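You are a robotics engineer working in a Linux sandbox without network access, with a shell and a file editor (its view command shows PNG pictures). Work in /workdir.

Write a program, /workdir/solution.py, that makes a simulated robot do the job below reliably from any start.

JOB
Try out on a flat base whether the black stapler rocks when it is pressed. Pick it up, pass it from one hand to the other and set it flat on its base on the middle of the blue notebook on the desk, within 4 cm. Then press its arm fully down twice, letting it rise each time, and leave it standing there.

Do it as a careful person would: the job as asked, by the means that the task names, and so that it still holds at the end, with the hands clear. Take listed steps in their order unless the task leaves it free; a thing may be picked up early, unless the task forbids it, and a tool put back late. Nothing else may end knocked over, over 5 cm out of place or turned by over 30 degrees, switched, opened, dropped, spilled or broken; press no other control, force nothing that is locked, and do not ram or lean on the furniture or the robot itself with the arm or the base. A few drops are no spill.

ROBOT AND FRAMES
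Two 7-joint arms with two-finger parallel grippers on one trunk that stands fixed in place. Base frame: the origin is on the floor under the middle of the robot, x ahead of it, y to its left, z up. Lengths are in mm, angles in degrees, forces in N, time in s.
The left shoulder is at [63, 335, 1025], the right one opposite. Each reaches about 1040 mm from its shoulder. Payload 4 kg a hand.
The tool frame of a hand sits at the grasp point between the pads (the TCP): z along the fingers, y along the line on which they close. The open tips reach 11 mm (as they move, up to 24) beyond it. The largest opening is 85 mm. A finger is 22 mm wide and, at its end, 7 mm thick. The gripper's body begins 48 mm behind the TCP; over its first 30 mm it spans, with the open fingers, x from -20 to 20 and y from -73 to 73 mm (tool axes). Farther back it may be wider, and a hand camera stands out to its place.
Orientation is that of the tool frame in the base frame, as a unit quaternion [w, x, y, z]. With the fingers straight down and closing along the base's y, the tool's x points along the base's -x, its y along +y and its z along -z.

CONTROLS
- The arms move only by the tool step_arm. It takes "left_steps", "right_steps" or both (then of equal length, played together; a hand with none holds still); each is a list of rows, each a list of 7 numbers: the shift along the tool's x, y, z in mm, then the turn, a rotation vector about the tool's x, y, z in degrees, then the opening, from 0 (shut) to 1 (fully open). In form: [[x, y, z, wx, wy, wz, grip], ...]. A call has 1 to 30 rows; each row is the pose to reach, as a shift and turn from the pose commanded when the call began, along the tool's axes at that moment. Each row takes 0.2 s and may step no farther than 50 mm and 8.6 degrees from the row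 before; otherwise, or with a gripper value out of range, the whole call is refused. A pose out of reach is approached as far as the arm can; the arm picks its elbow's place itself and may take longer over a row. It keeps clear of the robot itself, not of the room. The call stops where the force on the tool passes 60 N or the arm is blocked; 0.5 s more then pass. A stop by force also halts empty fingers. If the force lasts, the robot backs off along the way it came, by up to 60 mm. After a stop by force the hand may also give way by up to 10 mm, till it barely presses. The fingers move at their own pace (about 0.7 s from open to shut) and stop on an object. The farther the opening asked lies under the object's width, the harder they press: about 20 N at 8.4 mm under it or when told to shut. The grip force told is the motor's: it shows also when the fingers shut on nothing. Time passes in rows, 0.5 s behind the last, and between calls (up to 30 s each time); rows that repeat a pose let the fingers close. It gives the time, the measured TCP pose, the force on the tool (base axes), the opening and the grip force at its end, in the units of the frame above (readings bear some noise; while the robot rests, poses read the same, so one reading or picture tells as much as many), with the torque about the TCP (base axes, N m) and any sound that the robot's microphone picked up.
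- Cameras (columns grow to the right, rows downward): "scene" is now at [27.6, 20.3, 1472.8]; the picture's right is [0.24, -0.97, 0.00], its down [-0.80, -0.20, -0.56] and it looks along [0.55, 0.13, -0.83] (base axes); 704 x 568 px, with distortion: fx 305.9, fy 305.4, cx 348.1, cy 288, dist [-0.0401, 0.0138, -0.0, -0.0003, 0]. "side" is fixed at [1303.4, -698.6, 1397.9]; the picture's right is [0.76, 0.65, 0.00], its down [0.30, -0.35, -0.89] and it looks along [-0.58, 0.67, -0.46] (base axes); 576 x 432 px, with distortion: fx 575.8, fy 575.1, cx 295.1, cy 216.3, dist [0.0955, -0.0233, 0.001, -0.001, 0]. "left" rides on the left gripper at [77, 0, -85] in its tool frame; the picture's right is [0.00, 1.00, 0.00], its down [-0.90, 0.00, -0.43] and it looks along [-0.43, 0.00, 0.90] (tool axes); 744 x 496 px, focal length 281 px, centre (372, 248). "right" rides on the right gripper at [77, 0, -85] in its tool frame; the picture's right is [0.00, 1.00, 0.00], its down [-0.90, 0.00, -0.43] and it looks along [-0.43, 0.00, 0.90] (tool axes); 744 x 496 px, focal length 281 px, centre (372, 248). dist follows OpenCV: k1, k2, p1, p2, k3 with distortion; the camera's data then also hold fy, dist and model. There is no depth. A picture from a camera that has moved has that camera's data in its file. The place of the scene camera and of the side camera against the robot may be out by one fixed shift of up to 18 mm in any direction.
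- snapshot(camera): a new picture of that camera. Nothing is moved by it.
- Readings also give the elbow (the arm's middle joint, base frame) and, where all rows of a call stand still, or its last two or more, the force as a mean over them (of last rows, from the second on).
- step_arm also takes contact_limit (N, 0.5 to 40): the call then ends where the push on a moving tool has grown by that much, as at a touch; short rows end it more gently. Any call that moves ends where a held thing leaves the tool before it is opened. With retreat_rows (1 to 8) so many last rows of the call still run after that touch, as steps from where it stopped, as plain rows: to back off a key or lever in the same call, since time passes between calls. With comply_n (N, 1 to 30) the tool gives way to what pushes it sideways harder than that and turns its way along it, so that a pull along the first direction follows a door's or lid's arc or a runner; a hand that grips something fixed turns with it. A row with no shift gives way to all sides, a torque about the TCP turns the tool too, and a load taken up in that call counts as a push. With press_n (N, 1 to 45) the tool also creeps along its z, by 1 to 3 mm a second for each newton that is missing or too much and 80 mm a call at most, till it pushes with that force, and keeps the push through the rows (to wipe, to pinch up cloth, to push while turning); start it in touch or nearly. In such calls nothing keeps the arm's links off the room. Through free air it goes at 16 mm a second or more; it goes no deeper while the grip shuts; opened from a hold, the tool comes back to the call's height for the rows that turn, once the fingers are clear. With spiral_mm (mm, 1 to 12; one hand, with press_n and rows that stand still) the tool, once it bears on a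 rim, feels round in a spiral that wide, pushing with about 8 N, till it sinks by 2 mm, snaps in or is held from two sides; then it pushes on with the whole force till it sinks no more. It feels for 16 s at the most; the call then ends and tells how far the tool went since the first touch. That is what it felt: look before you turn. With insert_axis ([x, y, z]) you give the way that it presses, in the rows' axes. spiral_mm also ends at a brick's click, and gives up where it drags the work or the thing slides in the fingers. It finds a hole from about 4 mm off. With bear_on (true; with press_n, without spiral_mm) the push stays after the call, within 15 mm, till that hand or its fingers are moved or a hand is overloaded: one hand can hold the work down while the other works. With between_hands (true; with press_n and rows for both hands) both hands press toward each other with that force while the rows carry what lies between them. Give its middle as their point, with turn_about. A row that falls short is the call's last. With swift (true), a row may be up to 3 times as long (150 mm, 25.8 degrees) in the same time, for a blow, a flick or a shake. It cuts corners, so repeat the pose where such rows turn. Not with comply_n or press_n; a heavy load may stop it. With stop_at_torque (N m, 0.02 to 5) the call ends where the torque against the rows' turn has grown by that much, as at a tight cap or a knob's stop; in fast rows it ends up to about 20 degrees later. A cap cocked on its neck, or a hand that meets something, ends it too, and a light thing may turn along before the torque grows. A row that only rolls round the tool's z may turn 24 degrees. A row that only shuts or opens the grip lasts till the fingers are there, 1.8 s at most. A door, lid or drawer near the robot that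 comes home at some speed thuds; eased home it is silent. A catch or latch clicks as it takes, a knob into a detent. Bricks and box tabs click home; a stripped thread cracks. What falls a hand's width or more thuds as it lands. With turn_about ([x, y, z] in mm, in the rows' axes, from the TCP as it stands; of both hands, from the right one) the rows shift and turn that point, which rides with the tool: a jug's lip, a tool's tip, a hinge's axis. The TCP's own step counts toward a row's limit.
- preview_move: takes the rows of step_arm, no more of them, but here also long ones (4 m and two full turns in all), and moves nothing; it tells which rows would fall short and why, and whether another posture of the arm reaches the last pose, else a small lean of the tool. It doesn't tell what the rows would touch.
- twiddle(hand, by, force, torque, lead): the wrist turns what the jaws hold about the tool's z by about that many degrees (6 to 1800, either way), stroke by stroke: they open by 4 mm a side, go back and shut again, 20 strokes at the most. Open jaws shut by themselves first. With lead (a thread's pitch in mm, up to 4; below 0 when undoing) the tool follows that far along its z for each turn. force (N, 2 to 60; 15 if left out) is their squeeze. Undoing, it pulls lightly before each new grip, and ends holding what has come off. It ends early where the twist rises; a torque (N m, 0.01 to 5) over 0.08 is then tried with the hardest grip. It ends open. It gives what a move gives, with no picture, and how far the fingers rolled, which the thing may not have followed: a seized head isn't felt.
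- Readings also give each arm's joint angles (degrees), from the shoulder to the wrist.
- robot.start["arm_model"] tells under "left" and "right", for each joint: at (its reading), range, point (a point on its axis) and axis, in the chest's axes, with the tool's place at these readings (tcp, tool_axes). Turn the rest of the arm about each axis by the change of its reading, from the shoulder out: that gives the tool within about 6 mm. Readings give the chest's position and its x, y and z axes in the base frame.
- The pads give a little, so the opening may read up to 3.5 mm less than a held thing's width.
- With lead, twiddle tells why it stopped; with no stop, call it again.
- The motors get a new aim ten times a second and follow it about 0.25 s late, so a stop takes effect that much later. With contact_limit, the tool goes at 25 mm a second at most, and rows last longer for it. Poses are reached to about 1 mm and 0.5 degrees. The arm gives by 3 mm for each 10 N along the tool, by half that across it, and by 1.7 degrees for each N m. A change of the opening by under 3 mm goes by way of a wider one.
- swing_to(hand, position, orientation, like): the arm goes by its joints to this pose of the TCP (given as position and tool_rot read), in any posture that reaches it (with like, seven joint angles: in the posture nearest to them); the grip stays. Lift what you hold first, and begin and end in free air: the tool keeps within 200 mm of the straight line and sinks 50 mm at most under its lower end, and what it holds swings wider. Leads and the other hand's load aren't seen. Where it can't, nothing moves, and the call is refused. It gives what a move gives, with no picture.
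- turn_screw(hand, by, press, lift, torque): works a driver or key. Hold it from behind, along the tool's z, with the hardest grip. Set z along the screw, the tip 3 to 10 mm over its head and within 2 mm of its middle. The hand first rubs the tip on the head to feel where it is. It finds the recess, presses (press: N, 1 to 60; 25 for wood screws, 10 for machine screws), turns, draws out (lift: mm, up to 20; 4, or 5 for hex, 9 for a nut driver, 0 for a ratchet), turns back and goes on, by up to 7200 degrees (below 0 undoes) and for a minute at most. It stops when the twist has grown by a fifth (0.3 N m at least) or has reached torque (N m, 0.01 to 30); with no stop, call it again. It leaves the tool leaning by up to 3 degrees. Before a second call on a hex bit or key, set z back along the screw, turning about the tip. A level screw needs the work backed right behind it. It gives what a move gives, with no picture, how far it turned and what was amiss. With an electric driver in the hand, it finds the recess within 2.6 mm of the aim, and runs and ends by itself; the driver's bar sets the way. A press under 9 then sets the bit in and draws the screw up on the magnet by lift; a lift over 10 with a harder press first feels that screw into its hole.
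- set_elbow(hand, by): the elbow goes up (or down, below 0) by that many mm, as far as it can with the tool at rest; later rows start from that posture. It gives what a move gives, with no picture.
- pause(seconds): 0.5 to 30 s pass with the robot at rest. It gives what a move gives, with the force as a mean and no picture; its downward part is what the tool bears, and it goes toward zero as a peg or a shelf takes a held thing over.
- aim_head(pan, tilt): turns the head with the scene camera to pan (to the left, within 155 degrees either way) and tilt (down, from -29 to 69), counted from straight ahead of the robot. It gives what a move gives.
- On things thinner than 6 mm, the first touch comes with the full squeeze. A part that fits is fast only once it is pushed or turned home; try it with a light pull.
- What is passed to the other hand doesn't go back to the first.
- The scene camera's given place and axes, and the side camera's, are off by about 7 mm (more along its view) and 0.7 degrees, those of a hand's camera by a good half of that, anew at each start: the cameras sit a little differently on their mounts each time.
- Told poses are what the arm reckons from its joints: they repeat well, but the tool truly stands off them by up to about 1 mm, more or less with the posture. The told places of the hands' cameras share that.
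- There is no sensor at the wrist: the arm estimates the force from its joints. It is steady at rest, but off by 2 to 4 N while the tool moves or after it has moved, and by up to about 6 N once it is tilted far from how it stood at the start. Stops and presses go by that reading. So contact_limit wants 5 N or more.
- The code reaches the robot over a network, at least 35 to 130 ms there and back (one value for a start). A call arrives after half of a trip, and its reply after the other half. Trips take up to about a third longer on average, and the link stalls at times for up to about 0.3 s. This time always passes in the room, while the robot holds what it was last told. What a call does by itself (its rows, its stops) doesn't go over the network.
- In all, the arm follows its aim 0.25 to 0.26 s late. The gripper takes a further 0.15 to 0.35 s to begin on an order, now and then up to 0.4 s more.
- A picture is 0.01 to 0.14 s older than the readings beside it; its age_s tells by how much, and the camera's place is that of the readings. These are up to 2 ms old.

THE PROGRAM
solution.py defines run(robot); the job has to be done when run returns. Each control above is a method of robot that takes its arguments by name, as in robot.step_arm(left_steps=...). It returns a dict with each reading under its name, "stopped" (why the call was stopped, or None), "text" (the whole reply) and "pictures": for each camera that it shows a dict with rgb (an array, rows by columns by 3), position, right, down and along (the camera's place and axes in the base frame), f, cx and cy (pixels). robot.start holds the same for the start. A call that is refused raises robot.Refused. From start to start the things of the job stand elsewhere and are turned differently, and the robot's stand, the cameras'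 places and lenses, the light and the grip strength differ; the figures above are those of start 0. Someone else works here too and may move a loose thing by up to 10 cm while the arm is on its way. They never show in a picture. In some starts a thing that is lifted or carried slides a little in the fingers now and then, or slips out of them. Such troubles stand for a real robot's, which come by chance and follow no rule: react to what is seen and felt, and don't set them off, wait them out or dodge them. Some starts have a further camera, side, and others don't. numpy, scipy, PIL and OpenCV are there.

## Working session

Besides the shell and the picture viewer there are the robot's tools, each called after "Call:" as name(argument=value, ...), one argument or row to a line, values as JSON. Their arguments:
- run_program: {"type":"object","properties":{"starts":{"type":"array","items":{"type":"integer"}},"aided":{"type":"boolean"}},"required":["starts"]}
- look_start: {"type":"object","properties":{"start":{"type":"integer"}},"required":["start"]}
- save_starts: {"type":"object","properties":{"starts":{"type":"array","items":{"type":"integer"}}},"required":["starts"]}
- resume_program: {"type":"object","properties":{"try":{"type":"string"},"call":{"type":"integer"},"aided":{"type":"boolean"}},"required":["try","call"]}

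Start 0 reads:
time: 0.0
left_position: [482.4, 394.3, 998.9]
left_tool_rot: [0.0, -0.001, 1.0, -0.001]
left_ft_force: [0.0, 0.0, 0.0]
left_moment: [0.0, 0.0, 0.0]
left_width: 85.2
left_gripper_force: 0.1
left_joint angles: [31.9, 26.2, 60.4, 94.3, -23.6, 73.5, -147.2]
left_elbow: [225.8, 236.9, 1399.9]
right_position: [375.6, -14.7, 1026.9]
right_tool_rot: [-0.001, 0.001, 1.0, 0.001]
right_ft_force: [0.0, 0.0, 0.0]
right_moment: [0.0, 0.0, 0.0]
right_width: 85.2
right_gripper_force: 0.0
right_joint angles: [42.9, 20.0, -2.6, 85.5, 0.8, 74.5, 134.4]
right_elbow: [169.0, -236.2, 1420.0]
chest position: [0.0, -0.1, 1024.6]
chest axes: [[1.0, -0.0002, 0.0], [0.0002, 1.0, 0.0], [0.0, 0.0, 1.0]]
head pan, tilt: [13.7, 55.8]
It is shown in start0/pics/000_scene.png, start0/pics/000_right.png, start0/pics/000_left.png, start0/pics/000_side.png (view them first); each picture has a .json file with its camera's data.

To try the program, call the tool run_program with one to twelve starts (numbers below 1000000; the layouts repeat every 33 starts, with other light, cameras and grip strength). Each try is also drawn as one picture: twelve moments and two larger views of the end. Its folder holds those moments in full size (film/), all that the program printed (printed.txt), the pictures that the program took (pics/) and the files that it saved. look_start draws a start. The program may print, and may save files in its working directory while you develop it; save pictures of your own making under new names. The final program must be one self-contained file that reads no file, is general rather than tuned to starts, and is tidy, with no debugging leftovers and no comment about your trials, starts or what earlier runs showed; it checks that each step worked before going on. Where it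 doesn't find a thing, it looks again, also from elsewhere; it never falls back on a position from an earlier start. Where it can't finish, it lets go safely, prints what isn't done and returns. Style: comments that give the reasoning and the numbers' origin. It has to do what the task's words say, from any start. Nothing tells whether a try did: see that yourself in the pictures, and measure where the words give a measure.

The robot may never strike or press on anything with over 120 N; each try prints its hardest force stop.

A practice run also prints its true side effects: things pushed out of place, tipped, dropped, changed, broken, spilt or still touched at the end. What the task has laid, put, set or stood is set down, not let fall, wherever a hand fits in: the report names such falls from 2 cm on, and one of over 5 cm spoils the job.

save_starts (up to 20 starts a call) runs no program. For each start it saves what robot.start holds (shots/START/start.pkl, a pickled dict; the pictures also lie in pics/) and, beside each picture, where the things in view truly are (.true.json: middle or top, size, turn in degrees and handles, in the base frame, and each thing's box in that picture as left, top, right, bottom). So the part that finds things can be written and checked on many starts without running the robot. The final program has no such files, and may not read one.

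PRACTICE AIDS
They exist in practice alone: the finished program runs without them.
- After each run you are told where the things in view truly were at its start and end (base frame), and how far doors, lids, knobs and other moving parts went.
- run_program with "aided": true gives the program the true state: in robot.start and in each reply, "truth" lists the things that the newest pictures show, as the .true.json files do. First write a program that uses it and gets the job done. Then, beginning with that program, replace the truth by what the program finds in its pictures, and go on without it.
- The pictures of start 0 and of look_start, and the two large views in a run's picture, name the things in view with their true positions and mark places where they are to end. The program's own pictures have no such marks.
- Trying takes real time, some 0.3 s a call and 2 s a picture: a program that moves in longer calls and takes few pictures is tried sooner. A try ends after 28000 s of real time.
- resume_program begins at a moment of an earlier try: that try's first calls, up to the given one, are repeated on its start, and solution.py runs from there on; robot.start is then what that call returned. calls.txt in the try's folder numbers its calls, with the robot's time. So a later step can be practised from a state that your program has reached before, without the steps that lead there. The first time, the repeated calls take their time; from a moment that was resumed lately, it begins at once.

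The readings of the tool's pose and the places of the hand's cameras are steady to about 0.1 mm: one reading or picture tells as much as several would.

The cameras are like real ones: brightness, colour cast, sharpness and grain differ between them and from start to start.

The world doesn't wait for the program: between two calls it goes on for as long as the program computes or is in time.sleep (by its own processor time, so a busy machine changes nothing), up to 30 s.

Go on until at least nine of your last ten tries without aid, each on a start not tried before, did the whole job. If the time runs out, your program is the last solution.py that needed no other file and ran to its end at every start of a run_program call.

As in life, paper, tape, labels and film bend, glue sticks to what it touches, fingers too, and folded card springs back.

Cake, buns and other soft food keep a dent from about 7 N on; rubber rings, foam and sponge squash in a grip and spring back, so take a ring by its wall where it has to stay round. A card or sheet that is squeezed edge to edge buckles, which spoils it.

```bash
cd /workdir; ls -laR . | head -50; cat start0/pics/*.json; nproc; python3 -c "import sys, cv2, scipy, numpy; print(sys.version, cv2.__version__, scipy.__version__, numpy.__version__)"; pip list 2>/dev/null
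```

```text
.:
total 16
drwxr-xr-x  4 agent agent 4096 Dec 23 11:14 .
drwxr-xr-x 22 root  root  4096 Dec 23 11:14 ..
drwxr-xr-x  2 agent agent 4096 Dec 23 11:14 pics
drwxr-xr-x  3 agent agent 4096 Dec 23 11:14 start0

./pics:
total 8
drwxr-xr-x 2 agent agent 4096 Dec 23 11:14 .
drwxr-xr-x 4 agent agent 4096 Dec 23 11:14 ..

./start0:
total 12
drwxr-xr-x 3 agent agent 4096 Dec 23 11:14 .
drwxr-xr-x 4 agent agent 4096 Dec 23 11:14 ..
drwxr-xr-x 2 agent agent 4096 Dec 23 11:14 pics

./start0/pics:
total 1800
drwxr-xr-x 2 agent agent   4096 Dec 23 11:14 .
drwxr-xr-x 3 agent agent   4096 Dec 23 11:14 ..
-rw-r--r-- 1 agent agent    194 Jan  1  1970 000_left.json
-rw-r--r-- 1 agent agent 489251 Jan  1  1970 000_left.png
-rw-r--r-- 1 agent agent    194 Jan  1  1970 000_right.json
-rw-r--r-- 1 agent agent 465269 Jan  1  1970 000_right.png
-rw-r--r-- 1 agent agent    270 Jan  1  1970 000_scene.json
-rw-r--r-- 1 agent agent 483881 Jan  1  1970 000_scene.png
-rw-r--r-- 1 agent agent    272 Jan  1  1970 000_side.json
-rw-r--r-- 1 agent agent 370985 Jan  1  1970 000_side.png
{"position": [405.3, 393.7, 1082.8], "right": [-0.001, 1.0, -0.0029], "down": [0.9025, 0.0022, 0.4308], "along": [0.4308, -0.0021, -0.9025], "f": 280.9, "cx": 372.0, "cy": 248.0, "age_s": 0.037}{"position": [298.9, -14.0, 1111.7], "right": [0.0023, 1.0, 0.0004], "down": [0.9031, -0.0021, 0.4295], "along": [0.4295, -0.0006, -0.9031], "f": 280.9, "cx": 372.0, "cy": 248.0, "age_s": 0.035}{"position": [27.6, 20.3, 1472.8], "right": [0.2358, -0.9718, 0.0], "down": [-0.8034, -0.195, -0.5626], "along": [0.5467, 0.1327, -0.8267], "f": 305.9, "cx": 348.1, "cy": 288.0, "fy": 305.4, "dist": [-0.0401, 0.0138, -0.0, -0.0003, 0], "model": "radial", "age_s": 0.031}{"position": [1303.4, -698.6, 1397.9], "right": [0.759, 0.6511,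 0.0], "down": [0.2982, -0.3477, -0.8889], "along": [-0.5788, 0.6747, -0.458], "f": 575.8, "cx": 295.1, "cy": 216.3, "fy": 575.1, "dist": [0.0955, -0.0233, 0.001, -0.001, 0], "model": "radial", "age_s": 0.092}2
3.13.15 (main, Aug  5 2026, 12:25:43) [GCC 15.3.0] 4.12.0 1.16.1 2.3.5
```

View /workdir/start0/pics/000_scene.png

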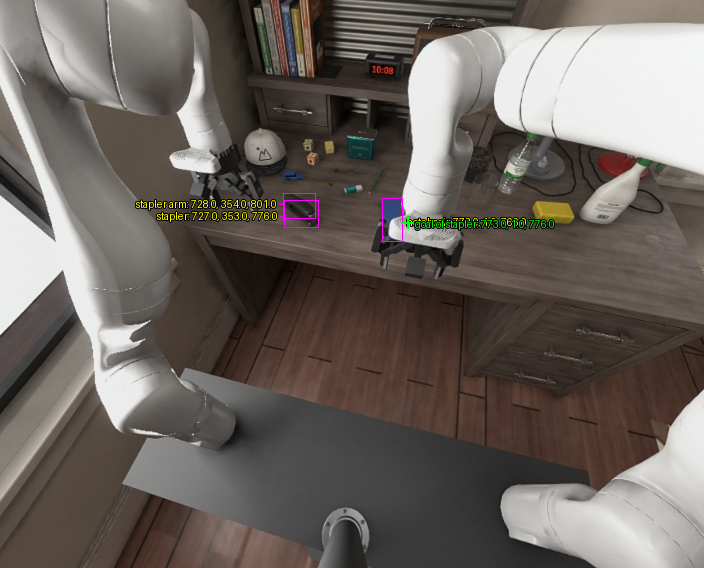

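View /workdir/start0/pics/000_right.png

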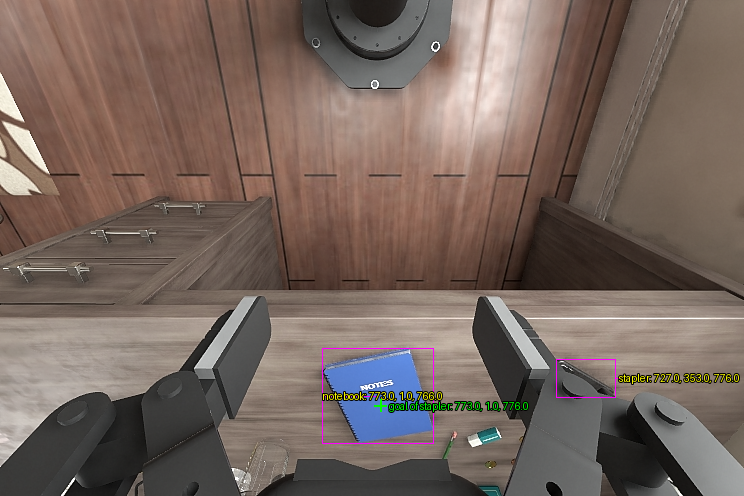

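View /workdir/start0/pics/000_left.png

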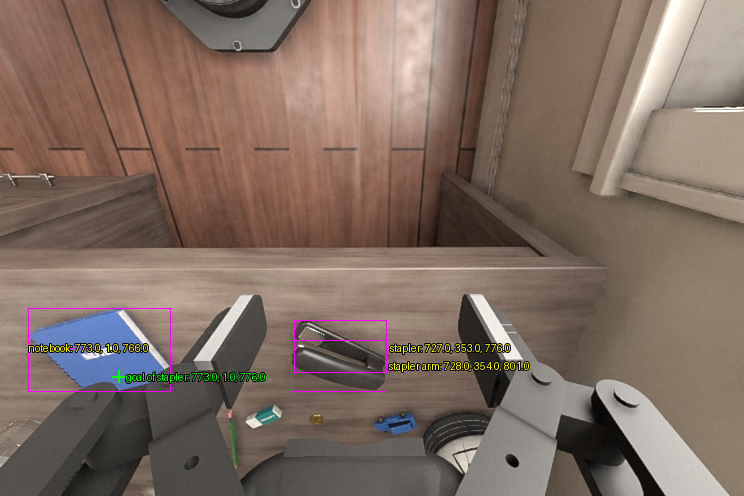

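View /workdir/start0/pics/000_side.png

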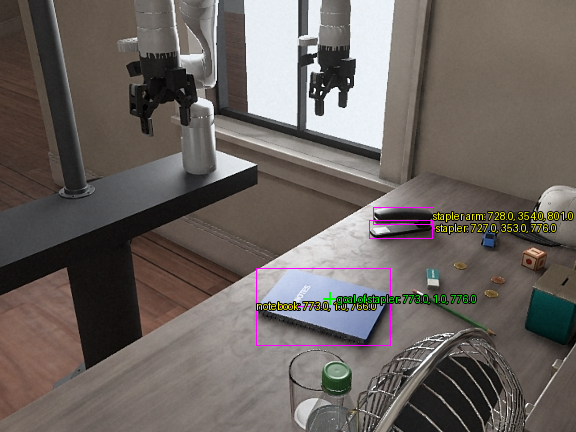

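Call:
save_starts(
  starts=[0,1,2,3,4,5,6,7,8,9,10,11,12,13,14,15,16,17,18,19],
)

```text
shots/0: start.pkl, pics/000_scene.true.json, pics/000_right.true.json, pics/000_left.true.json, pics/000_side.true.json
shots/1: start.pkl, pics/000_scene.true.json, pics/000_right.true.json, pics/000_left.true.json, pics/000_side.true.json
shots/2: start.pkl, pics/000_scene.true.json, pics/000_right.true.json, pics/000_left.true.json, pics/000_side.true.json
shots/3: start.pkl, pics/000_scene.true.json, pics/000_right.true.json, pics/000_left.true.json, pics/000_side.true.json
shots/4: start.pkl, pics/000_scene.true.json, pics/000_right.true.json, pics/000_left.true.json, pics/000_side.true.json
shots/5: start.pkl, pics/000_scene.true.json, pics/000_right.true.json, pics/000_left.true.json, pics/000_side.true.json
shots/6: start.pkl, pics/000_scene.true.json, pics/000_right.true.json, pics/000_left.true.json, pics/000_side.true.json
shots/7: start.pkl, pics/000_scene.true.json, pics/000_right.true.json, pics/000_left.true.json, pics/000_side.true.json
shots/8: start.pkl, pics/000_scene.true.json, pics/000_right.true.json, pics/000_left.true.json, pics/000_side.true.json
shots/9: start.pkl, pics/000_scene.true.json, pics/000_right.true.json, pics/000_left.true.json, pics/000_side.true.json
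shots/10: start.pkl, pics/000_scene.true.json, pics/000_right.true.json, pics/000_left.true.json, pics/000_side.true.json
shots/11: start.pkl, pics/000_scene.true.json, pics/000_right.true.json, pics/000_left.true.json, pics/000_side.true.json
shots/12: start.pkl, pics/000_scene.true.json, pics/000_right.true.json, pics/000_left.true.json, pics/000_side.true.json
shots/13: start.pkl, pics/000_scene.true.json, pics/000_right.true.json, pics/000_left.true.json, pics/000_side.true.json
shots/14: start.pkl, pics/000_scene.true.json, pics/000_right.true.json, pics/000_left.true.json, pics/000_side.true.json
shots/15: start.pkl, pics/000_scene.true.json, pics/000_right.true.json, pics/000_left.true.json, pics/000_side.true.json
shots/16: start.pkl, pics/000_scene.true.json, pics/000_right.true.json, pics/000_left.true.json, pics/000_side.true.json
shots/17: start.pkl, pics/000_scene.true.json, pics/000_right.true.json, pics/000_left.true.json, pics/000_side.true.json
shots/18: start.pkl, pics/000_scene.true.json, pics/000_right.true.json, pics/000_left.true.json, pics/000_side.true.json
shots/19: start.pkl, pics/000_scene.true.json, pics/000_right.true.json, pics/000_left.true.json, pics/000_side.true.json
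```

```bash
cd /workdir; ls -R shots/0 shots/1; cat shots/0/pics/000_scene.true.json; echo; cat shots/0/pics/000_left.true.json; echo; python3 -c "
import pickle
d=pickle.load(open('shots/0/start.pkl','rb'))
for k,v in d.items():
    if k=='pictures':
        for c,p in v.items(): print(c,{a:(b if a!='rgb' else b.shape) for a,b in p.items()})
    else: print(k,repr(v))
"
```

```text
shots/0:
pics
start.pkl

shots/0/pics:
000_left.json
000_left.png
000_left.true.json
000_right.json
000_right.png
000_right.true.json
000_scene.json
000_scene.png
000_scene.true.json
000_side.json
000_side.png
000_side.true.json

shots/1:
pics
start.pkl

shots/1/pics:
000_left.json
000_left.png
000_left.true.json
000_right.json
000_right.png
000_right.true.json
000_scene.json
000_scene.png
000_scene.true.json
000_side.json
000_side.png
000_side.true.json
{"time_s": 0.0, "things": [{"name": "stapler", "centre": [727.0, 353.0, 776.0], "size": [150.0, 38.0, 32.0], "yaw": 57.0, "tilt": 0, "foot_top_z": [760.0, 792.0], "box": [284, 200, 318, 227]}, {"name": "notebook", "centre": [773.0, 1.0, 766.0], "size": [155.0, 210.0, 13.0], "yaw": 106.0, "tilt": 0, "foot_top_z": [760.0, 773.0], "box": [382, 198, 402, 241]}, {"name": "stapler arm", "centre": [728.0, 354.0, 801.0], "handles": [[705.0, 319.0, 816.0]], "moves": "turns", "axis": [0.84, -0.54, 0.0], "pivot": [759.0, 402.0, 784.0], "now": -0.0, "shut_open": [0.0, 9.0], "box": [283, 193, 315, 218]}]}
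{"time_s": 0.0, "things": [{"name": "stapler", "centre": [727.0, 353.0, 776.0], "size": [150.0, 38.0, 32.0], "yaw": 57.0, "tilt": 0, "foot_top_z": [760.0, 792.0], "box": [294, 320, 386, 372]}, {"name": "notebook", "centre": [773.0, 1.0, 766.0], "size": [155.0, 210.0, 13.0], "yaw": 106.0, "tilt": 0, "foot_top_z": [760.0, 773.0], "box": [28, 308, 170, 391]}, {"name": "stapler arm", "centre": [728.0, 354.0, 801.0], "handles": [[705.0, 319.0, 816.0]], "moves": "turns", "axis": [0.84, -0.54, 0.0], "pivot": [759.0, 402.0, 784.0], "now": -0.0, "shut_open": [0.0, 9.0], "box": [291, 340, 385, 391]}]}
stopped None
text 'time: 0.0\nleft_position: [482.4, 394.3, 998.9]\nleft_tool_rot: [0.0, -0.001, 1.0, -0.001]\nleft_ft_force: [0.0, 0.0, 0.0]\nleft_moment: [0.0, 0.0, 0.0]\nleft_width: 85.2\nleft_gripper_force: 0.1\nleft_joint angles: [31.9, 26.2, 60.4, 94.3, -23.6, 73.5, -147.2]\nleft_elbow: [225.8, 236.9, 1399.9]\nright_position: [375.6, -14.7, 1026.9]\nright_tool_rot: [-0.001, 0.001, 1.0, 0.001]\nright_ft_force: [0.0, 0.0, 0.0]\nright_moment: [0.0, 0.0, 0.0]\nright_width: 85.2\nright_gripper_force: 0.0\nright_joint angles: [42.9, 20.0, -2.6, 85.5, 0.8, 74.5, 134.4]\nright_elbow: [169.0, -236.2, 1420.0]\nchest position: [0.0, -0.1, 1024.6]\nchest axes: [[1.0, -0.0002, 0.0], [0.0002, 1.0, 0.0], [0.0, 0.0, 1.0]]\nhead pan, tilt: [13.7, 55.8]'
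time 0.0
left_position [482.4, 394.3, 998.9]
left_tool_rot [0.0, -0.001, 1.0, -0.001]
left_ft_force [0.0, 0.0, 0.0]
left_moment [0.0, 0.0, 0.0]
left_width 85.2
left_gripper_force 0.1
left_joint angles [31.9, 26.2, 60.4, 94.3, -23.6, 73.5, -147.2]
left_elbow [225.8, 236.9, 1399.9]
right_position [375.6, -14.7, 1026.9]
right_tool_rot [-0.001, 0.001, 1.0, 0.001]
right_ft_force [0.0, 0.0, 0.0]
right_moment [0.0, 0.0, 0.0]
right_width 85.2
right_gripper_force 0.0
right_joint angles [42.9, 20.0, -2.6, 85.5, 0.8, 74.5, 134.4]
right_elbow [169.0, -236.2, 1420.0]
chest position [0.0, -0.1, 1024.6]
chest axes [[1.0, -0.0002, 0.0], [0.0002, 1.0, 0.0], [0.0, 0.0, 1.0]]
head pan, tilt [13.7, 55.8]
scene {'position': array([  27.6,   20.3, 1472.8]), 'right': array([ 0.2358, -0.9718,  0.    ]), 'down': array([-0.8034, -0.195 , -0.5626]), 'along': array([ 0.5467,  0.1327, -0.8267]), 'f': 305.9, 'cx': 348.1, 'cy': 288.0, 'fy': 305.4, 'dist': array([-0.0401,  0.0138, -0.    , -0.0003,  0.    ]), 'model': 'radial', 'age_s': 0.031, 'rgb': (568, 704, 3)}
right {'position': array([ 298.9,  -14. , 1111.7]), 'right': array([2.3e-03, 1.0e+00, 4.0e-04]), 'down': array([ 0.9031, -0.0021,  0.4295]), 'along': array([ 4.295e-01, -6.000e-04, -9.031e-01]), 'f': 280.9, 'cx': 372.0, 'cy': 248.0, 'age_s': 0.035, 'rgb': (496, 744, 3)}
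left {'position': array([ 405.3,  393.7, 1082.8]), 'right': array([-0.001 ,  1.    , -0.0029]), 'down': array([0.9025, 0.0022, 0.4308]), 'along': array([ 0.4308, -0.0021, -0.9025]), 'f': 280.9, 'cx': 372.0, 'cy': 248.0, 'age_s': 0.037, 'rgb': (496, 744, 3)}
side {'position': array([1303.4, -698.6, 1397.9]), 'right': array([0.759 , 0.6511, 0.    ]), 'down': array([ 0.2982, -0.3477, -0.8889]), 'along': array([-0.5788,  0.6747, -0.458 ]), 'f': 575.8, 'cx': 295.1, 'cy': 216.3, 'fy': 575.1, 'dist': array([ 0.0955, -0.0233,  0.001 , -0.001 ,  0.    ]), 'model': 'radial', 'age_s': 0.092, 'rgb': (432, 576, 3)}
arm_model {'left': {'at': [31.89, 26.18, 60.44, 94.26, -23.65, 73.55, -147.2], 'range': [[-175.0, 175.0], [-126.0, 126.0], [-175.0, 175.0], [2.0, 145.0], [-175.0, 175.0], [-117.0, 117.0], [-175.0, 175.0]], 'point': [[60.0, 330.0, -128.4], [62.8, 334.6, 0.0], [145.0, 290.9, 188.8], [226.4, 236.6, 375.2], [396.8, 339.8, 313.6], [482.2, 394.8, 283.5], [482.3, 394.5, 116.0]], 'axis': [[0.0, 0.0, -1.0], [0.5283, 0.8491, 0.0], [0.3746, -0.2331, 0.8974], [-0.4021, 0.8313, 0.3838], [0.8053, 0.5206, -0.2838], [-0.5431, 0.8397, -0.0009], [0.0001, -0.0011, -1.0]], 'slides': [False, False, False, False, False, False, False], 'tcp': [482.3, 394.3, -26.0], 'tool_axes': [[-1.0, -0.0018, 0.0], [-0.0018, 1.0, -0.0011], [0.0001, -0.0011, -1.0]]}, 'right': {'at': [42.85, 19.99, -2.62, 85.52, 0.79, 74.49, 134.38], 'range': [[-175.0, 175.0], [-126.0, 126.0], [-175.0, 175.0], [2.0, 145.0], [-175.0, 175.0], [-117.0, 117.0], [-175.0, 175.0]], 'point': [[60.0, -330.0, -128.4], [63.7, -333.9, 0.0], [120.7, -289.7, 197.7], [168.9, -236.3, 395.5], [305.0, -88.4, 340.0], [376.4, -15.4, 311.7], [376.0, -15.0, 144.2]], 'axis': [[0.0, 0.0, 1.0], [-0.6801, 0.7331, 0.0], [-0.2506, -0.2325, -0.9398], [-0.7109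, 0.7032, 0.0156], [-0.6747, -0.6881, 0.267], [-0.7135, 0.7006, 0.0024], [0.0014, -0.002, 1.0]], 'slides': [False, False, False, False, False, False, False], 'tcp': [375.8, -14.7, 2.2], 'tool_axes': [[-1.0, 0.0016, 0.0014], [0.0016, 1.0, 0.002], [-0.0014, 0.002, -1.0]]}}
```

Call:
save_starts(
  starts=[20,21,22,23,24,25,26,27,28,29,30,31,32],
)

```text
shots/20: start.pkl, pics/000_scene.true.json, pics/000_right.true.json, pics/000_left.true.json, pics/000_side.true.json
shots/21: start.pkl, pics/000_scene.true.json, pics/000_right.true.json, pics/000_left.true.json, pics/000_side.true.json
shots/22: start.pkl, pics/000_scene.true.json, pics/000_right.true.json, pics/000_left.true.json, pics/000_side.true.json
shots/23: start.pkl, pics/000_scene.true.json, pics/000_right.true.json, pics/000_left.true.json, pics/000_side.true.json
shots/24: start.pkl, pics/000_scene.true.json, pics/000_right.true.json, pics/000_left.true.json, pics/000_side.true.json
shots/25: start.pkl, pics/000_scene.true.json, pics/000_right.true.json, pics/000_left.true.json, pics/000_side.true.json
shots/26: start.pkl, pics/000_scene.true.json, pics/000_right.true.json, pics/000_left.true.json, pics/000_side.true.json
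shots/27: start.pkl, pics/000_scene.true.json, pics/000_right.true.json, pics/000_left.true.json, pics/000_side.true.json
shots/28: start.pkl, pics/000_scene.true.json, pics/000_right.true.json, pics/000_left.true.json, pics/000_side.true.json
shots/29: start.pkl, pics/000_scene.true.json, pics/000_right.true.json, pics/000_left.true.json, pics/000_side.true.json
shots/30: start.pkl, pics/000_scene.true.json, pics/000_right.true.json, pics/000_left.true.json, pics/000_side.true.json
shots/31: start.pkl, pics/000_scene.true.json, pics/000_right.true.json, pics/000_left.true.json, pics/000_side.true.json
shots/32: start.pkl, pics/000_scene.true.json, pics/000_right.true.json, pics/000_left.true.json, pics/000_side.true.json
```

```bash
cd /workdir; cat > summ.py <<'E'
import pickle,json,glob,os,sys
for s in sorted(int(x) for x in os.listdir('shots')):
    d=pickle.load(open(f'shots/{s}/start.pkl','rb'))
    T={}; seen={}
    for f in glob.glob(f'shots/{s}/pics/*.true.json'):
        for t in json.load(open(f))['things']:
            T[t['name']]=t; seen.setdefault(t['name'],[]).append(os.path.basename(f)[4:6])
    st=T.get('stapler'); nb=T.get('notebook'); a=T.get('stapler arm')
    print(s, 'ST',st and (st['centre'],st['size'],st['yaw'],st['tilt'],st['foot_top_z']), 'NB',nb and (nb['centre'],nb['size'],nb['yaw']), )
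    print('    ',a and (a['centre'],a['handles'],a['pivot'],a['shut_open']), d['left_position'],d['right_position'],d['head pan, tilt'],d['chest position'][2],'side' in d['pictures'],[k for k in T if k not in('stapler','notebook','stapler arm')])
E
python3 summ.py
```

```text
0 ST ([727.0, 353.0, 776.0], [150.0, 38.0, 32.0], 57.0, 0, [760.0, 792.0]) NB ([773.0, 1.0, 766.0], [155.0, 210.0, 13.0], 106.0)
     ([728.0, 354.0, 801.0], [[705.0, 319.0, 816.0]], [759.0, 402.0, 784.0], [0.0, 9.0]) [482.4, 394.3, 998.9] [375.6, -14.7, 1026.9] [13.7, 55.8] 1024.6 True []
1 ST ([638.0, 358.0, 776.0], [150.0, 38.0, 32.0], -41.0, 0, [760.0, 792.0]) NB ([694.0, -18.0, 766.0], [155.0, 210.0, 13.0], 158.0)
     ([639.0, 357.0, 801.0], [[608.0, 384.0, 816.0]], [683.0, 320.0, 784.0], [0.0, 9.0]) [411.6, 355.0, 1106.8] [374.8, -31.5, 1020.0] [4.2, 52.2] 1025.0 True []
2 ST ([801.0, 286.0, 776.0], [150.0, 38.0, 32.0], -109.0, 0, [760.0, 792.0]) NB ([797.0, -351.0, 766.0], [155.0, 210.0, 13.0], 53.0)
     ([801.0, 285.0, 801.0], [[814.0, 324.0, 816.0]], [782.0, 230.0, 784.0], [0.0, 9.0]) [287.1, 594.7, 1075.9] [503.5, -204.6, 1044.4] [-7.8, 41.1] 1024.8 True []
3 ST ([727.0, 124.0, 776.0], [150.0, 38.0, 32.0], -60.0, 0, [760.0, 792.0]) NB ([714.0, -235.0, 766.0], [155.0, 210.0, 13.0], -51.0)
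     ([728.0, 123.0, 801.0], [[707.0, 159.0, 816.0]], [757.0, 73.0, 784.0], [0.0, 9.0]) [435.7, 146.7, 1080.8] [512.6, -180.4, 1004.4] [-5.5, 52.0] 1024.6 True []
4 ST ([811.0, 39.0, 776.0], [150.0, 38.0, 32.0], 19.0, 0, [760.0, 792.0]) NB ([776.0, -207.0, 766.0], [155.0, 210.0, 13.0], 103.0)
     ([812.0, 39.0, 801.0], [[773.0, 26.0, 816.0]], [867.0, 58.0, 784.0], [0.0, 9.0]) [434.9, 149.8, 1067.7] [429.6, -164.0, 1079.3] [3.3, 33.6] 1024.9 True []
5 ST ([668.0, 156.0, 776.0], [150.0, 38.0, 32.0], -159.0, 0, [760.0, 792.0]) NB ([834.0, -126.0, 766.0], [155.0, 210.0, 13.0], 178.0)
     ([667.0, 155.0, 801.0], [[705.0, 170.0, 816.0]], [613.0, 135.0, 784.0], [0.0, 9.0]) [527.2, 339.3, 1003.9] [525.2, -139.9, 1010.0] [-6.0, 50.5] 1024.9 True ['rear wheel', 'toy car', 'front wheel', 'coin']
6 ST ([811.0, 201.0, 776.0], [150.0, 38.0, 32.0], 92.0, 0, [760.0, 792.0]) NB ([765.0, -177.0, 766.0], [155.0, 210.0, 13.0], -3.0)
     ([811.0, 202.0, 801.0], [[813.0, 161.0, 816.0]], [809.0, 260.0, 784.0], [0.0, 9.0]) [454.1, 298.9, 1035.4] [505.8, -198.6, 1040.2] [6.7, 34.9] 1024.9 True []
7 ST ([772.0, 114.0, 776.0], [150.0, 38.0, 32.0], 144.0, 0, [760.0, 792.0]) NB ([674.0, -184.0, 766.0], [155.0, 210.0, 13.0], 20.0)
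     ([771.0, 115.0, 801.0], [[804.0, 90.0, 816.0]], [725.0, 149.0, 784.0], [0.0, 9.0]) [488.0, 238.8, 1006.8] [512.7, -180.9, 1003.0] [-5.8, 51.3] 1024.8 True []
8 ST ([545.0, 176.0, 776.0], [150.0, 38.0, 32.0], 7.0, 0, [760.0, 792.0]) NB ([828.0, -157.0, 766.0], [155.0, 210.0, 13.0], -93.0)
     ([546.0, 176.0, 801.0], [[505.0, 171.0, 816.0]], [604.0, 183.0, 784.0], [0.0, 9.0]) [476.5, 261.1, 1034.0] [508.2, -191.8, 1046.5] [-7.1, 58.8] 1024.8 True ['toy car', 'rear wheel', 'front wheel', 'coin', 'tumbler', 'eraser', 'pencil', 'letter block', 'lid', 'baseball cap']
9 ST ([597.0, -72.0, 776.0], [150.0, 38.0, 32.0], 72.0, 0, [760.0, 792.0]) NB ([827.0, -154.0, 766.0], [155.0, 210.0, 13.0], 94.0)
     ([597.0, -71.0, 801.0], [[585.0, -110.0, 816.0]], [615.0, -16.0, 784.0], [0.0, 9.0]) [447.6, 103.6, 1031.3] [467.5, -277.7, 1013.5] [-9.6, 37.6] 1024.7 True []
10 ST ([734.0, 149.0, 776.0], [150.0, 38.0, 32.0], -18.0, 0, [760.0, 792.0]) NB ([823.0, -121.0, 766.0], [155.0, 210.0, 13.0], 88.0)
     ([735.0, 148.0, 801.0], [[696.0, 161.0, 816.0]], [790.0, 131.0, 784.0], [0.0, 9.0]) [405.6, 216.4, 1100.0] [507.6, -194.1, 1043.9] [-8.8, 54.4] 1024.8 True []
11 ST ([797.0, 146.0, 776.0], [150.0, 38.0, 32.0], 2.0, 0, [760.0, 792.0]) NB ([688.0, -111.0, 766.0], [155.0, 210.0, 13.0], -162.0)
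     ([798.0, 146.0, 801.0], [[757.0, 145.0, 816.0]], [856.0, 147.0, 784.0], [0.0, 9.0]) [526.8, 340.8, 999.4] [522.8, -147.0, 1032.6] [-20.7, 37.2] 1024.7 True ['rear wheel', 'toy car']
12 ST ([684.0, 328.0, 776.0], [150.0, 38.0, 32.0], 82.0, 0, [760.0, 792.0]) NB ([726.0, -25.0, 766.0], [155.0, 210.0, 13.0], 22.0)
     ([684.0, 329.0, 801.0], [[678.0, 288.0, 816.0]], [693.0, 386.0, 784.0], [0.0, 9.0]) [490.1, 449.2, 1026.5] [375.5, -16.7, 1098.0] [9.7, 41.7] 1024.7 True []
13 ST ([769.0, 45.0, 776.0], [150.0, 38.0, 32.0], -140.0, 0, [760.0, 792.0]) NB ([735.0, -204.0, 766.0], [155.0, 210.0, 13.0], -123.0)
     ([768.0, 44.0, 801.0], [[800.0, 71.0, 816.0]], [724.0, 7.0, 784.0], [0.0, 9.0]) [418.0, 192.1, 1077.4] [501.1, -208.2, 1037.1] [-16.8, 44.5] 1024.6 True []
14 ST ([727.0, 78.0, 776.0], [150.0, 38.0, 32.0], 10.0, 0, [760.0, 792.0]) NB ([724.0, -105.0, 766.0], [155.0, 210.0, 13.0], 87.0)
     ([728.0, 78.0, 801.0], [[688.0, 71.0, 816.0]], [785.0, 88.0, 784.0], [0.0, 9.0]) [532.7, 303.4, 1002.7] [483.3, -250.3, 1029.5] [13.6, 53.2] 1024.8 True ['rear wheel', 'toy car']
15 ST ([804.0, 247.0, 776.0], [150.0, 38.0, 32.0], -120.0, 0, [760.0, 792.0]) NB ([918.0, -125.0, 766.0], [155.0, 210.0, 13.0], 52.0)
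     ([803.0, 246.0, 801.0], [[824.0, 281.0, 816.0]], [774.0, 196.0, 784.0], [0.0, 9.0]) [528.5, 339.0, 998.1] [445.9, -111.3, 1085.6] [10.3, 39.8] 1024.8 True []
16 ST ([786.0, 222.0, 776.0], [150.0, 38.0, 32.0], -109.0, 0, [760.0, 792.0]) NB ([850.0, -174.0, 766.0], [155.0, 210.0, 13.0], 19.0)
     ([786.0, 221.0, 801.0], [[799.0, 260.0, 816.0]], [767.0, 166.0, 784.0], [0.0, 9.0]) [542.4, 373.1, 1002.5] [446.3, -111.5, 1061.7] [-0.5, 48.9] 1024.7 True []
17 ST ([633.0, 160.0, 776.0], [150.0, 38.0, 32.0], 48.0, 0, [760.0, 792.0]) NB ([702.0, -52.0, 766.0], [155.0, 210.0, 13.0], 1.0)
     ([634.0, 161.0, 801.0], [[606.0, 130.0, 816.0]], [672.0, 204.0, 784.0], [0.0, 9.0]) [410.5, 207.6, 1101.4] [533.7, -100.8, 1020.7] [10.7, 52.4] 1024.7 True ['tumbler']
18 ST ([827.0, 314.0, 776.0], [150.0, 38.0, 32.0], -178.0, 0, [760.0, 792.0]) NB ([928.0, -83.0, 766.0], [155.0, 210.0, 13.0], 99.0)
     ([826.0, 314.0, 801.0], [[867.0, 315.0, 816.0]], [768.0, 312.0, 784.0], [0.0, 9.0]) [500.2, 379.2, 1072.5] [453.9, -74.0, 1048.2] [3.5, 37.7] 1024.7 True []
19 ST ([819.0, 188.0, 776.0], [150.0, 38.0, 32.0], 173.0, 0, [760.0, 792.0]) NB ([742.0, -124.0, 766.0], [155.0, 210.0, 13.0], 173.0)
     ([818.0, 188.0, 801.0], [[859.0, 183.0, 816.0]], [760.0, 195.0, 784.0], [0.0, 9.0]) [489.9, 234.7, 1058.0] [432.9, -155.4, 1076.9] [-15.6, 54.5] 1024.7 True []
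20 ST ([847.0, 294.0, 776.0], [150.0, 38.0, 32.0], -176.0, 0, [760.0, 792.0]) NB ([719.0, -217.0, 766.0], [155.0, 210.0, 13.0], -163.0)
     ([846.0, 294.0, 801.0], [[887.0, 297.0, 816.0]], [788.0, 290.0, 784.0], [0.0, 9.0]) [350.8, 703.7, 1043.8] [451.5, -84.9, 1057.7] [5.0, 39.4] 1024.7 True []
21 ST ([830.0, 74.0, 776.0], [150.0, 38.0, 32.0], 93.0, 0, [760.0, 792.0]) NB ([788.0, -323.0, 766.0], [155.0, 210.0, 13.0], -152.0)
     ([830.0, 75.0, 801.0], [[832.0, 34.0, 816.0]], [827.0, 133.0, 784.0], [0.0, 9.0]) [428.4, 167.0, 1086.3] [424.1, -178.7, 1070.9] [-16.9, 45.5] 1024.8 True []
22 ST ([763.0, 368.0, 776.0], [150.0, 38.0, 32.0], 165.0, 0, [760.0, 792.0]) NB ([739.0, 60.0, 766.0], [155.0, 210.0, 13.0], 23.0)
     ([762.0, 368.0, 801.0], [[802.0, 357.0, 816.0]], [706.0, 383.0, 784.0], [0.0, 9.0]) [463.5, 411.5, 1041.4] [375.7, -19.4, 1063.9] [3.2, 36.8] 1024.7 True []
23 ST ([790.0, 68.0, 776.0], [150.0, 38.0, 32.0], -78.0, 0, [760.0, 792.0]) NB ([902.0, -189.0, 766.0], [155.0, 210.0, 13.0], 171.0)
     ([790.0, 66.0, 801.0], [[781.0, 107.0, 816.0]], [803.0, 10.0, 784.0], [0.0, 9.0]) [509.9, 188.0, 1041.5] [496.9, -220.8, 1035.2] [7.9, 36.2] 1024.8 True []
24 ST ([787.0, 408.0, 776.0], [150.0, 38.0, 32.0], -12.0, 0, [760.0, 792.0]) NB ([844.0, 50.0, 766.0], [155.0, 210.0, 13.0], 88.0)
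     ([788.0, 408.0, 801.0], [[748.0, 416.0, 816.0]], [845.0, 396.0, 784.0], [0.0, 9.0]) [454.7, 461.9, 1049.7] [374.3, -38.8, 1034.6] [26.8, 45.8] 1024.7 True []
25 ST ([724.0, 27.0, 776.0], [150.0, 38.0, 32.0], -10.0, 0, [760.0, 792.0]) NB ([696.0, -271.0, 766.0], [155.0, 210.0, 13.0], -114.0)
     ([725.0, 27.0, 801.0], [[685.0, 34.0, 816.0]], [782.0, 16.0, 784.0], [0.0, 9.0]) [447.1, 106.4, 1076.9] [479.7, -255.5, 1008.5] [-8.8, 46.5] 1024.8 True []
26 ST ([803.0, 153.0, 776.0], [150.0, 38.0, 32.0], -175.0, 0, [760.0, 792.0]) NB ([742.0, -263.0, 766.0], [155.0, 210.0, 13.0], -156.0)
     ([802.0, 153.0, 801.0], [[843.0, 157.0, 816.0]], [744.0, 147.0, 784.0], [0.0, 9.0]) [482.7, 250.0, 1052.8] [494.2, -226.2, 1026.4] [-19.2, 42.6] 1024.7 True []
27 ST ([659.0, 114.0, 776.0], [150.0, 38.0, 32.0], -81.0, 0, [760.0, 792.0]) NB ([709.0, -252.0, 766.0], [155.0, 210.0, 13.0], 51.0)
     ([659.0, 112.0, 801.0], [[653.0, 153.0, 816.0]], [668.0, 56.0, 784.0], [0.0, 9.0]) [436.9, 144.1, 1065.7] [483.7, -246.5, 1059.7] [-2.2, 41.3] 1024.6 True []
28 ST ([844.0, 193.0, 776.0], [150.0, 38.0, 32.0], 10.0, 0, [760.0, 792.0]) NB ([860.0, -117.0, 766.0], [155.0, 210.0, 13.0], 161.0)
     ([845.0, 193.0, 801.0], [[805.0, 186.0, 816.0]], [902.0, 203.0, 784.0], [0.0, 9.0]) [453.9, 299.4, 1029.4] [429.1, -163.8, 1100.7] [9.7, 46.5] 1024.7 True []
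29 ST ([717.0, 112.0, 776.0], [150.0, 38.0, 32.0], -161.0, 0, [760.0, 792.0]) NB ([822.0, -158.0, 766.0], [155.0, 210.0, 13.0], -98.0)
     ([716.0, 111.0, 801.0], [[755.0, 125.0, 816.0]], [661.0, 92.0, 784.0], [0.0, 9.0]) [478.3, 257.2, 1011.3] [434.2, -151.8, 1102.1] [10.4, 37.3] 1024.6 True []
30 ST ([872.0, 131.0, 776.0], [150.0, 38.0, 32.0], 94.0, 0, [760.0, 792.0]) NB ([873.0, -127.0, 766.0], [155.0, 210.0, 13.0], 95.0)
     ([872.0, 132.0, 801.0], [[875.0, 91.0, 816.0]], [868.0, 190.0, 784.0], [0.0, 9.0]) [431.3, 159.1, 1054.1] [439.2, -137.3, 1047.7] [13.0, 38.5] 1024.7 True []
31 ST ([754.0, 2.0, 776.0], [150.0, 38.0, 32.0], -166.0, 0, [760.0, 792.0]) NB ([822.0, -248.0, 766.0], [155.0, 210.0, 13.0], 22.0)
     ([753.0, 2.0, 801.0], [[793.0, 12.0, 816.0]], [697.0, -13.0, 784.0], [0.0, 9.0]) [448.8, 100.2, 1062.3] [477.6, -259.7, 1059.1] [-25.6, 35.6] 1024.9 True []
32 ST ([926.0, -71.0, 776.0], [150.0, 38.0, 32.0], 173.0, 0, [760.0, 792.0]) NB ([851.0, -363.0, 766.0], [155.0, 210.0, 13.0], -153.0)
     ([925.0, -71.0, 801.0], [[966.0, -76.0, 816.0]], [867.0, -64.0, 784.0], [0.0, 9.0]) [534.0, 100.9, 1020.7] [533.3, -339.3, 1015.8] [-31.8, 47.4] 1024.8 True []
```

```bash
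cd /workdir; mkdir -p viz; cat > mont.py <<'E'
import cv2,numpy as np,sys
def montage(files,out,cols,scale=1.0,labels=None):
    ims=[]
    for i,f in enumerate(files):
        im=cv2.imread(f) if isinstance(f,str) else f.copy()
        im=cv2.resize(im,None,fx=scale,fy=scale,interpolation=cv2.INTER_AREA if scale<1 else cv2.INTER_CUBIC)
        if labels: cv2.putText(im,str(labels[i]),(5,20),0,0.7,(0,255,255),2)
        ims.append(im)
    H=max(i.shape[0] for i in ims);W=max(i.shape[1] for i in ims)
    rows=(len(ims)+cols-1)//cols
    M=np.zeros((rows*H,cols*W,3),np.uint8)
    for k,i in enumerate(ims): M[k//cols*H:k//cols*H+i.shape[0],k%cols*W:k%cols*W+i.shape[1]]=i
    cv2.imwrite(out,M)
E
python3 -c "
from mont import *
for k in range(3):
    ss=range(k*12,min(33,k*12+12))
    montage([f'shots/{s}/pics/000_scene.png' for s in ss],f'viz/scene{k}.png',4,0.7,list(ss))
    montage([f'shots/{s}/pics/000_left.png' for s in ss],f'viz/left{k}.png',4,0.66,list(ss))
    montage([f'shots/{s}/pics/000_side.png' for s in ss],f'viz/side{k}.png',4,0.8,list(ss))
"
```

```text
(no output)
```

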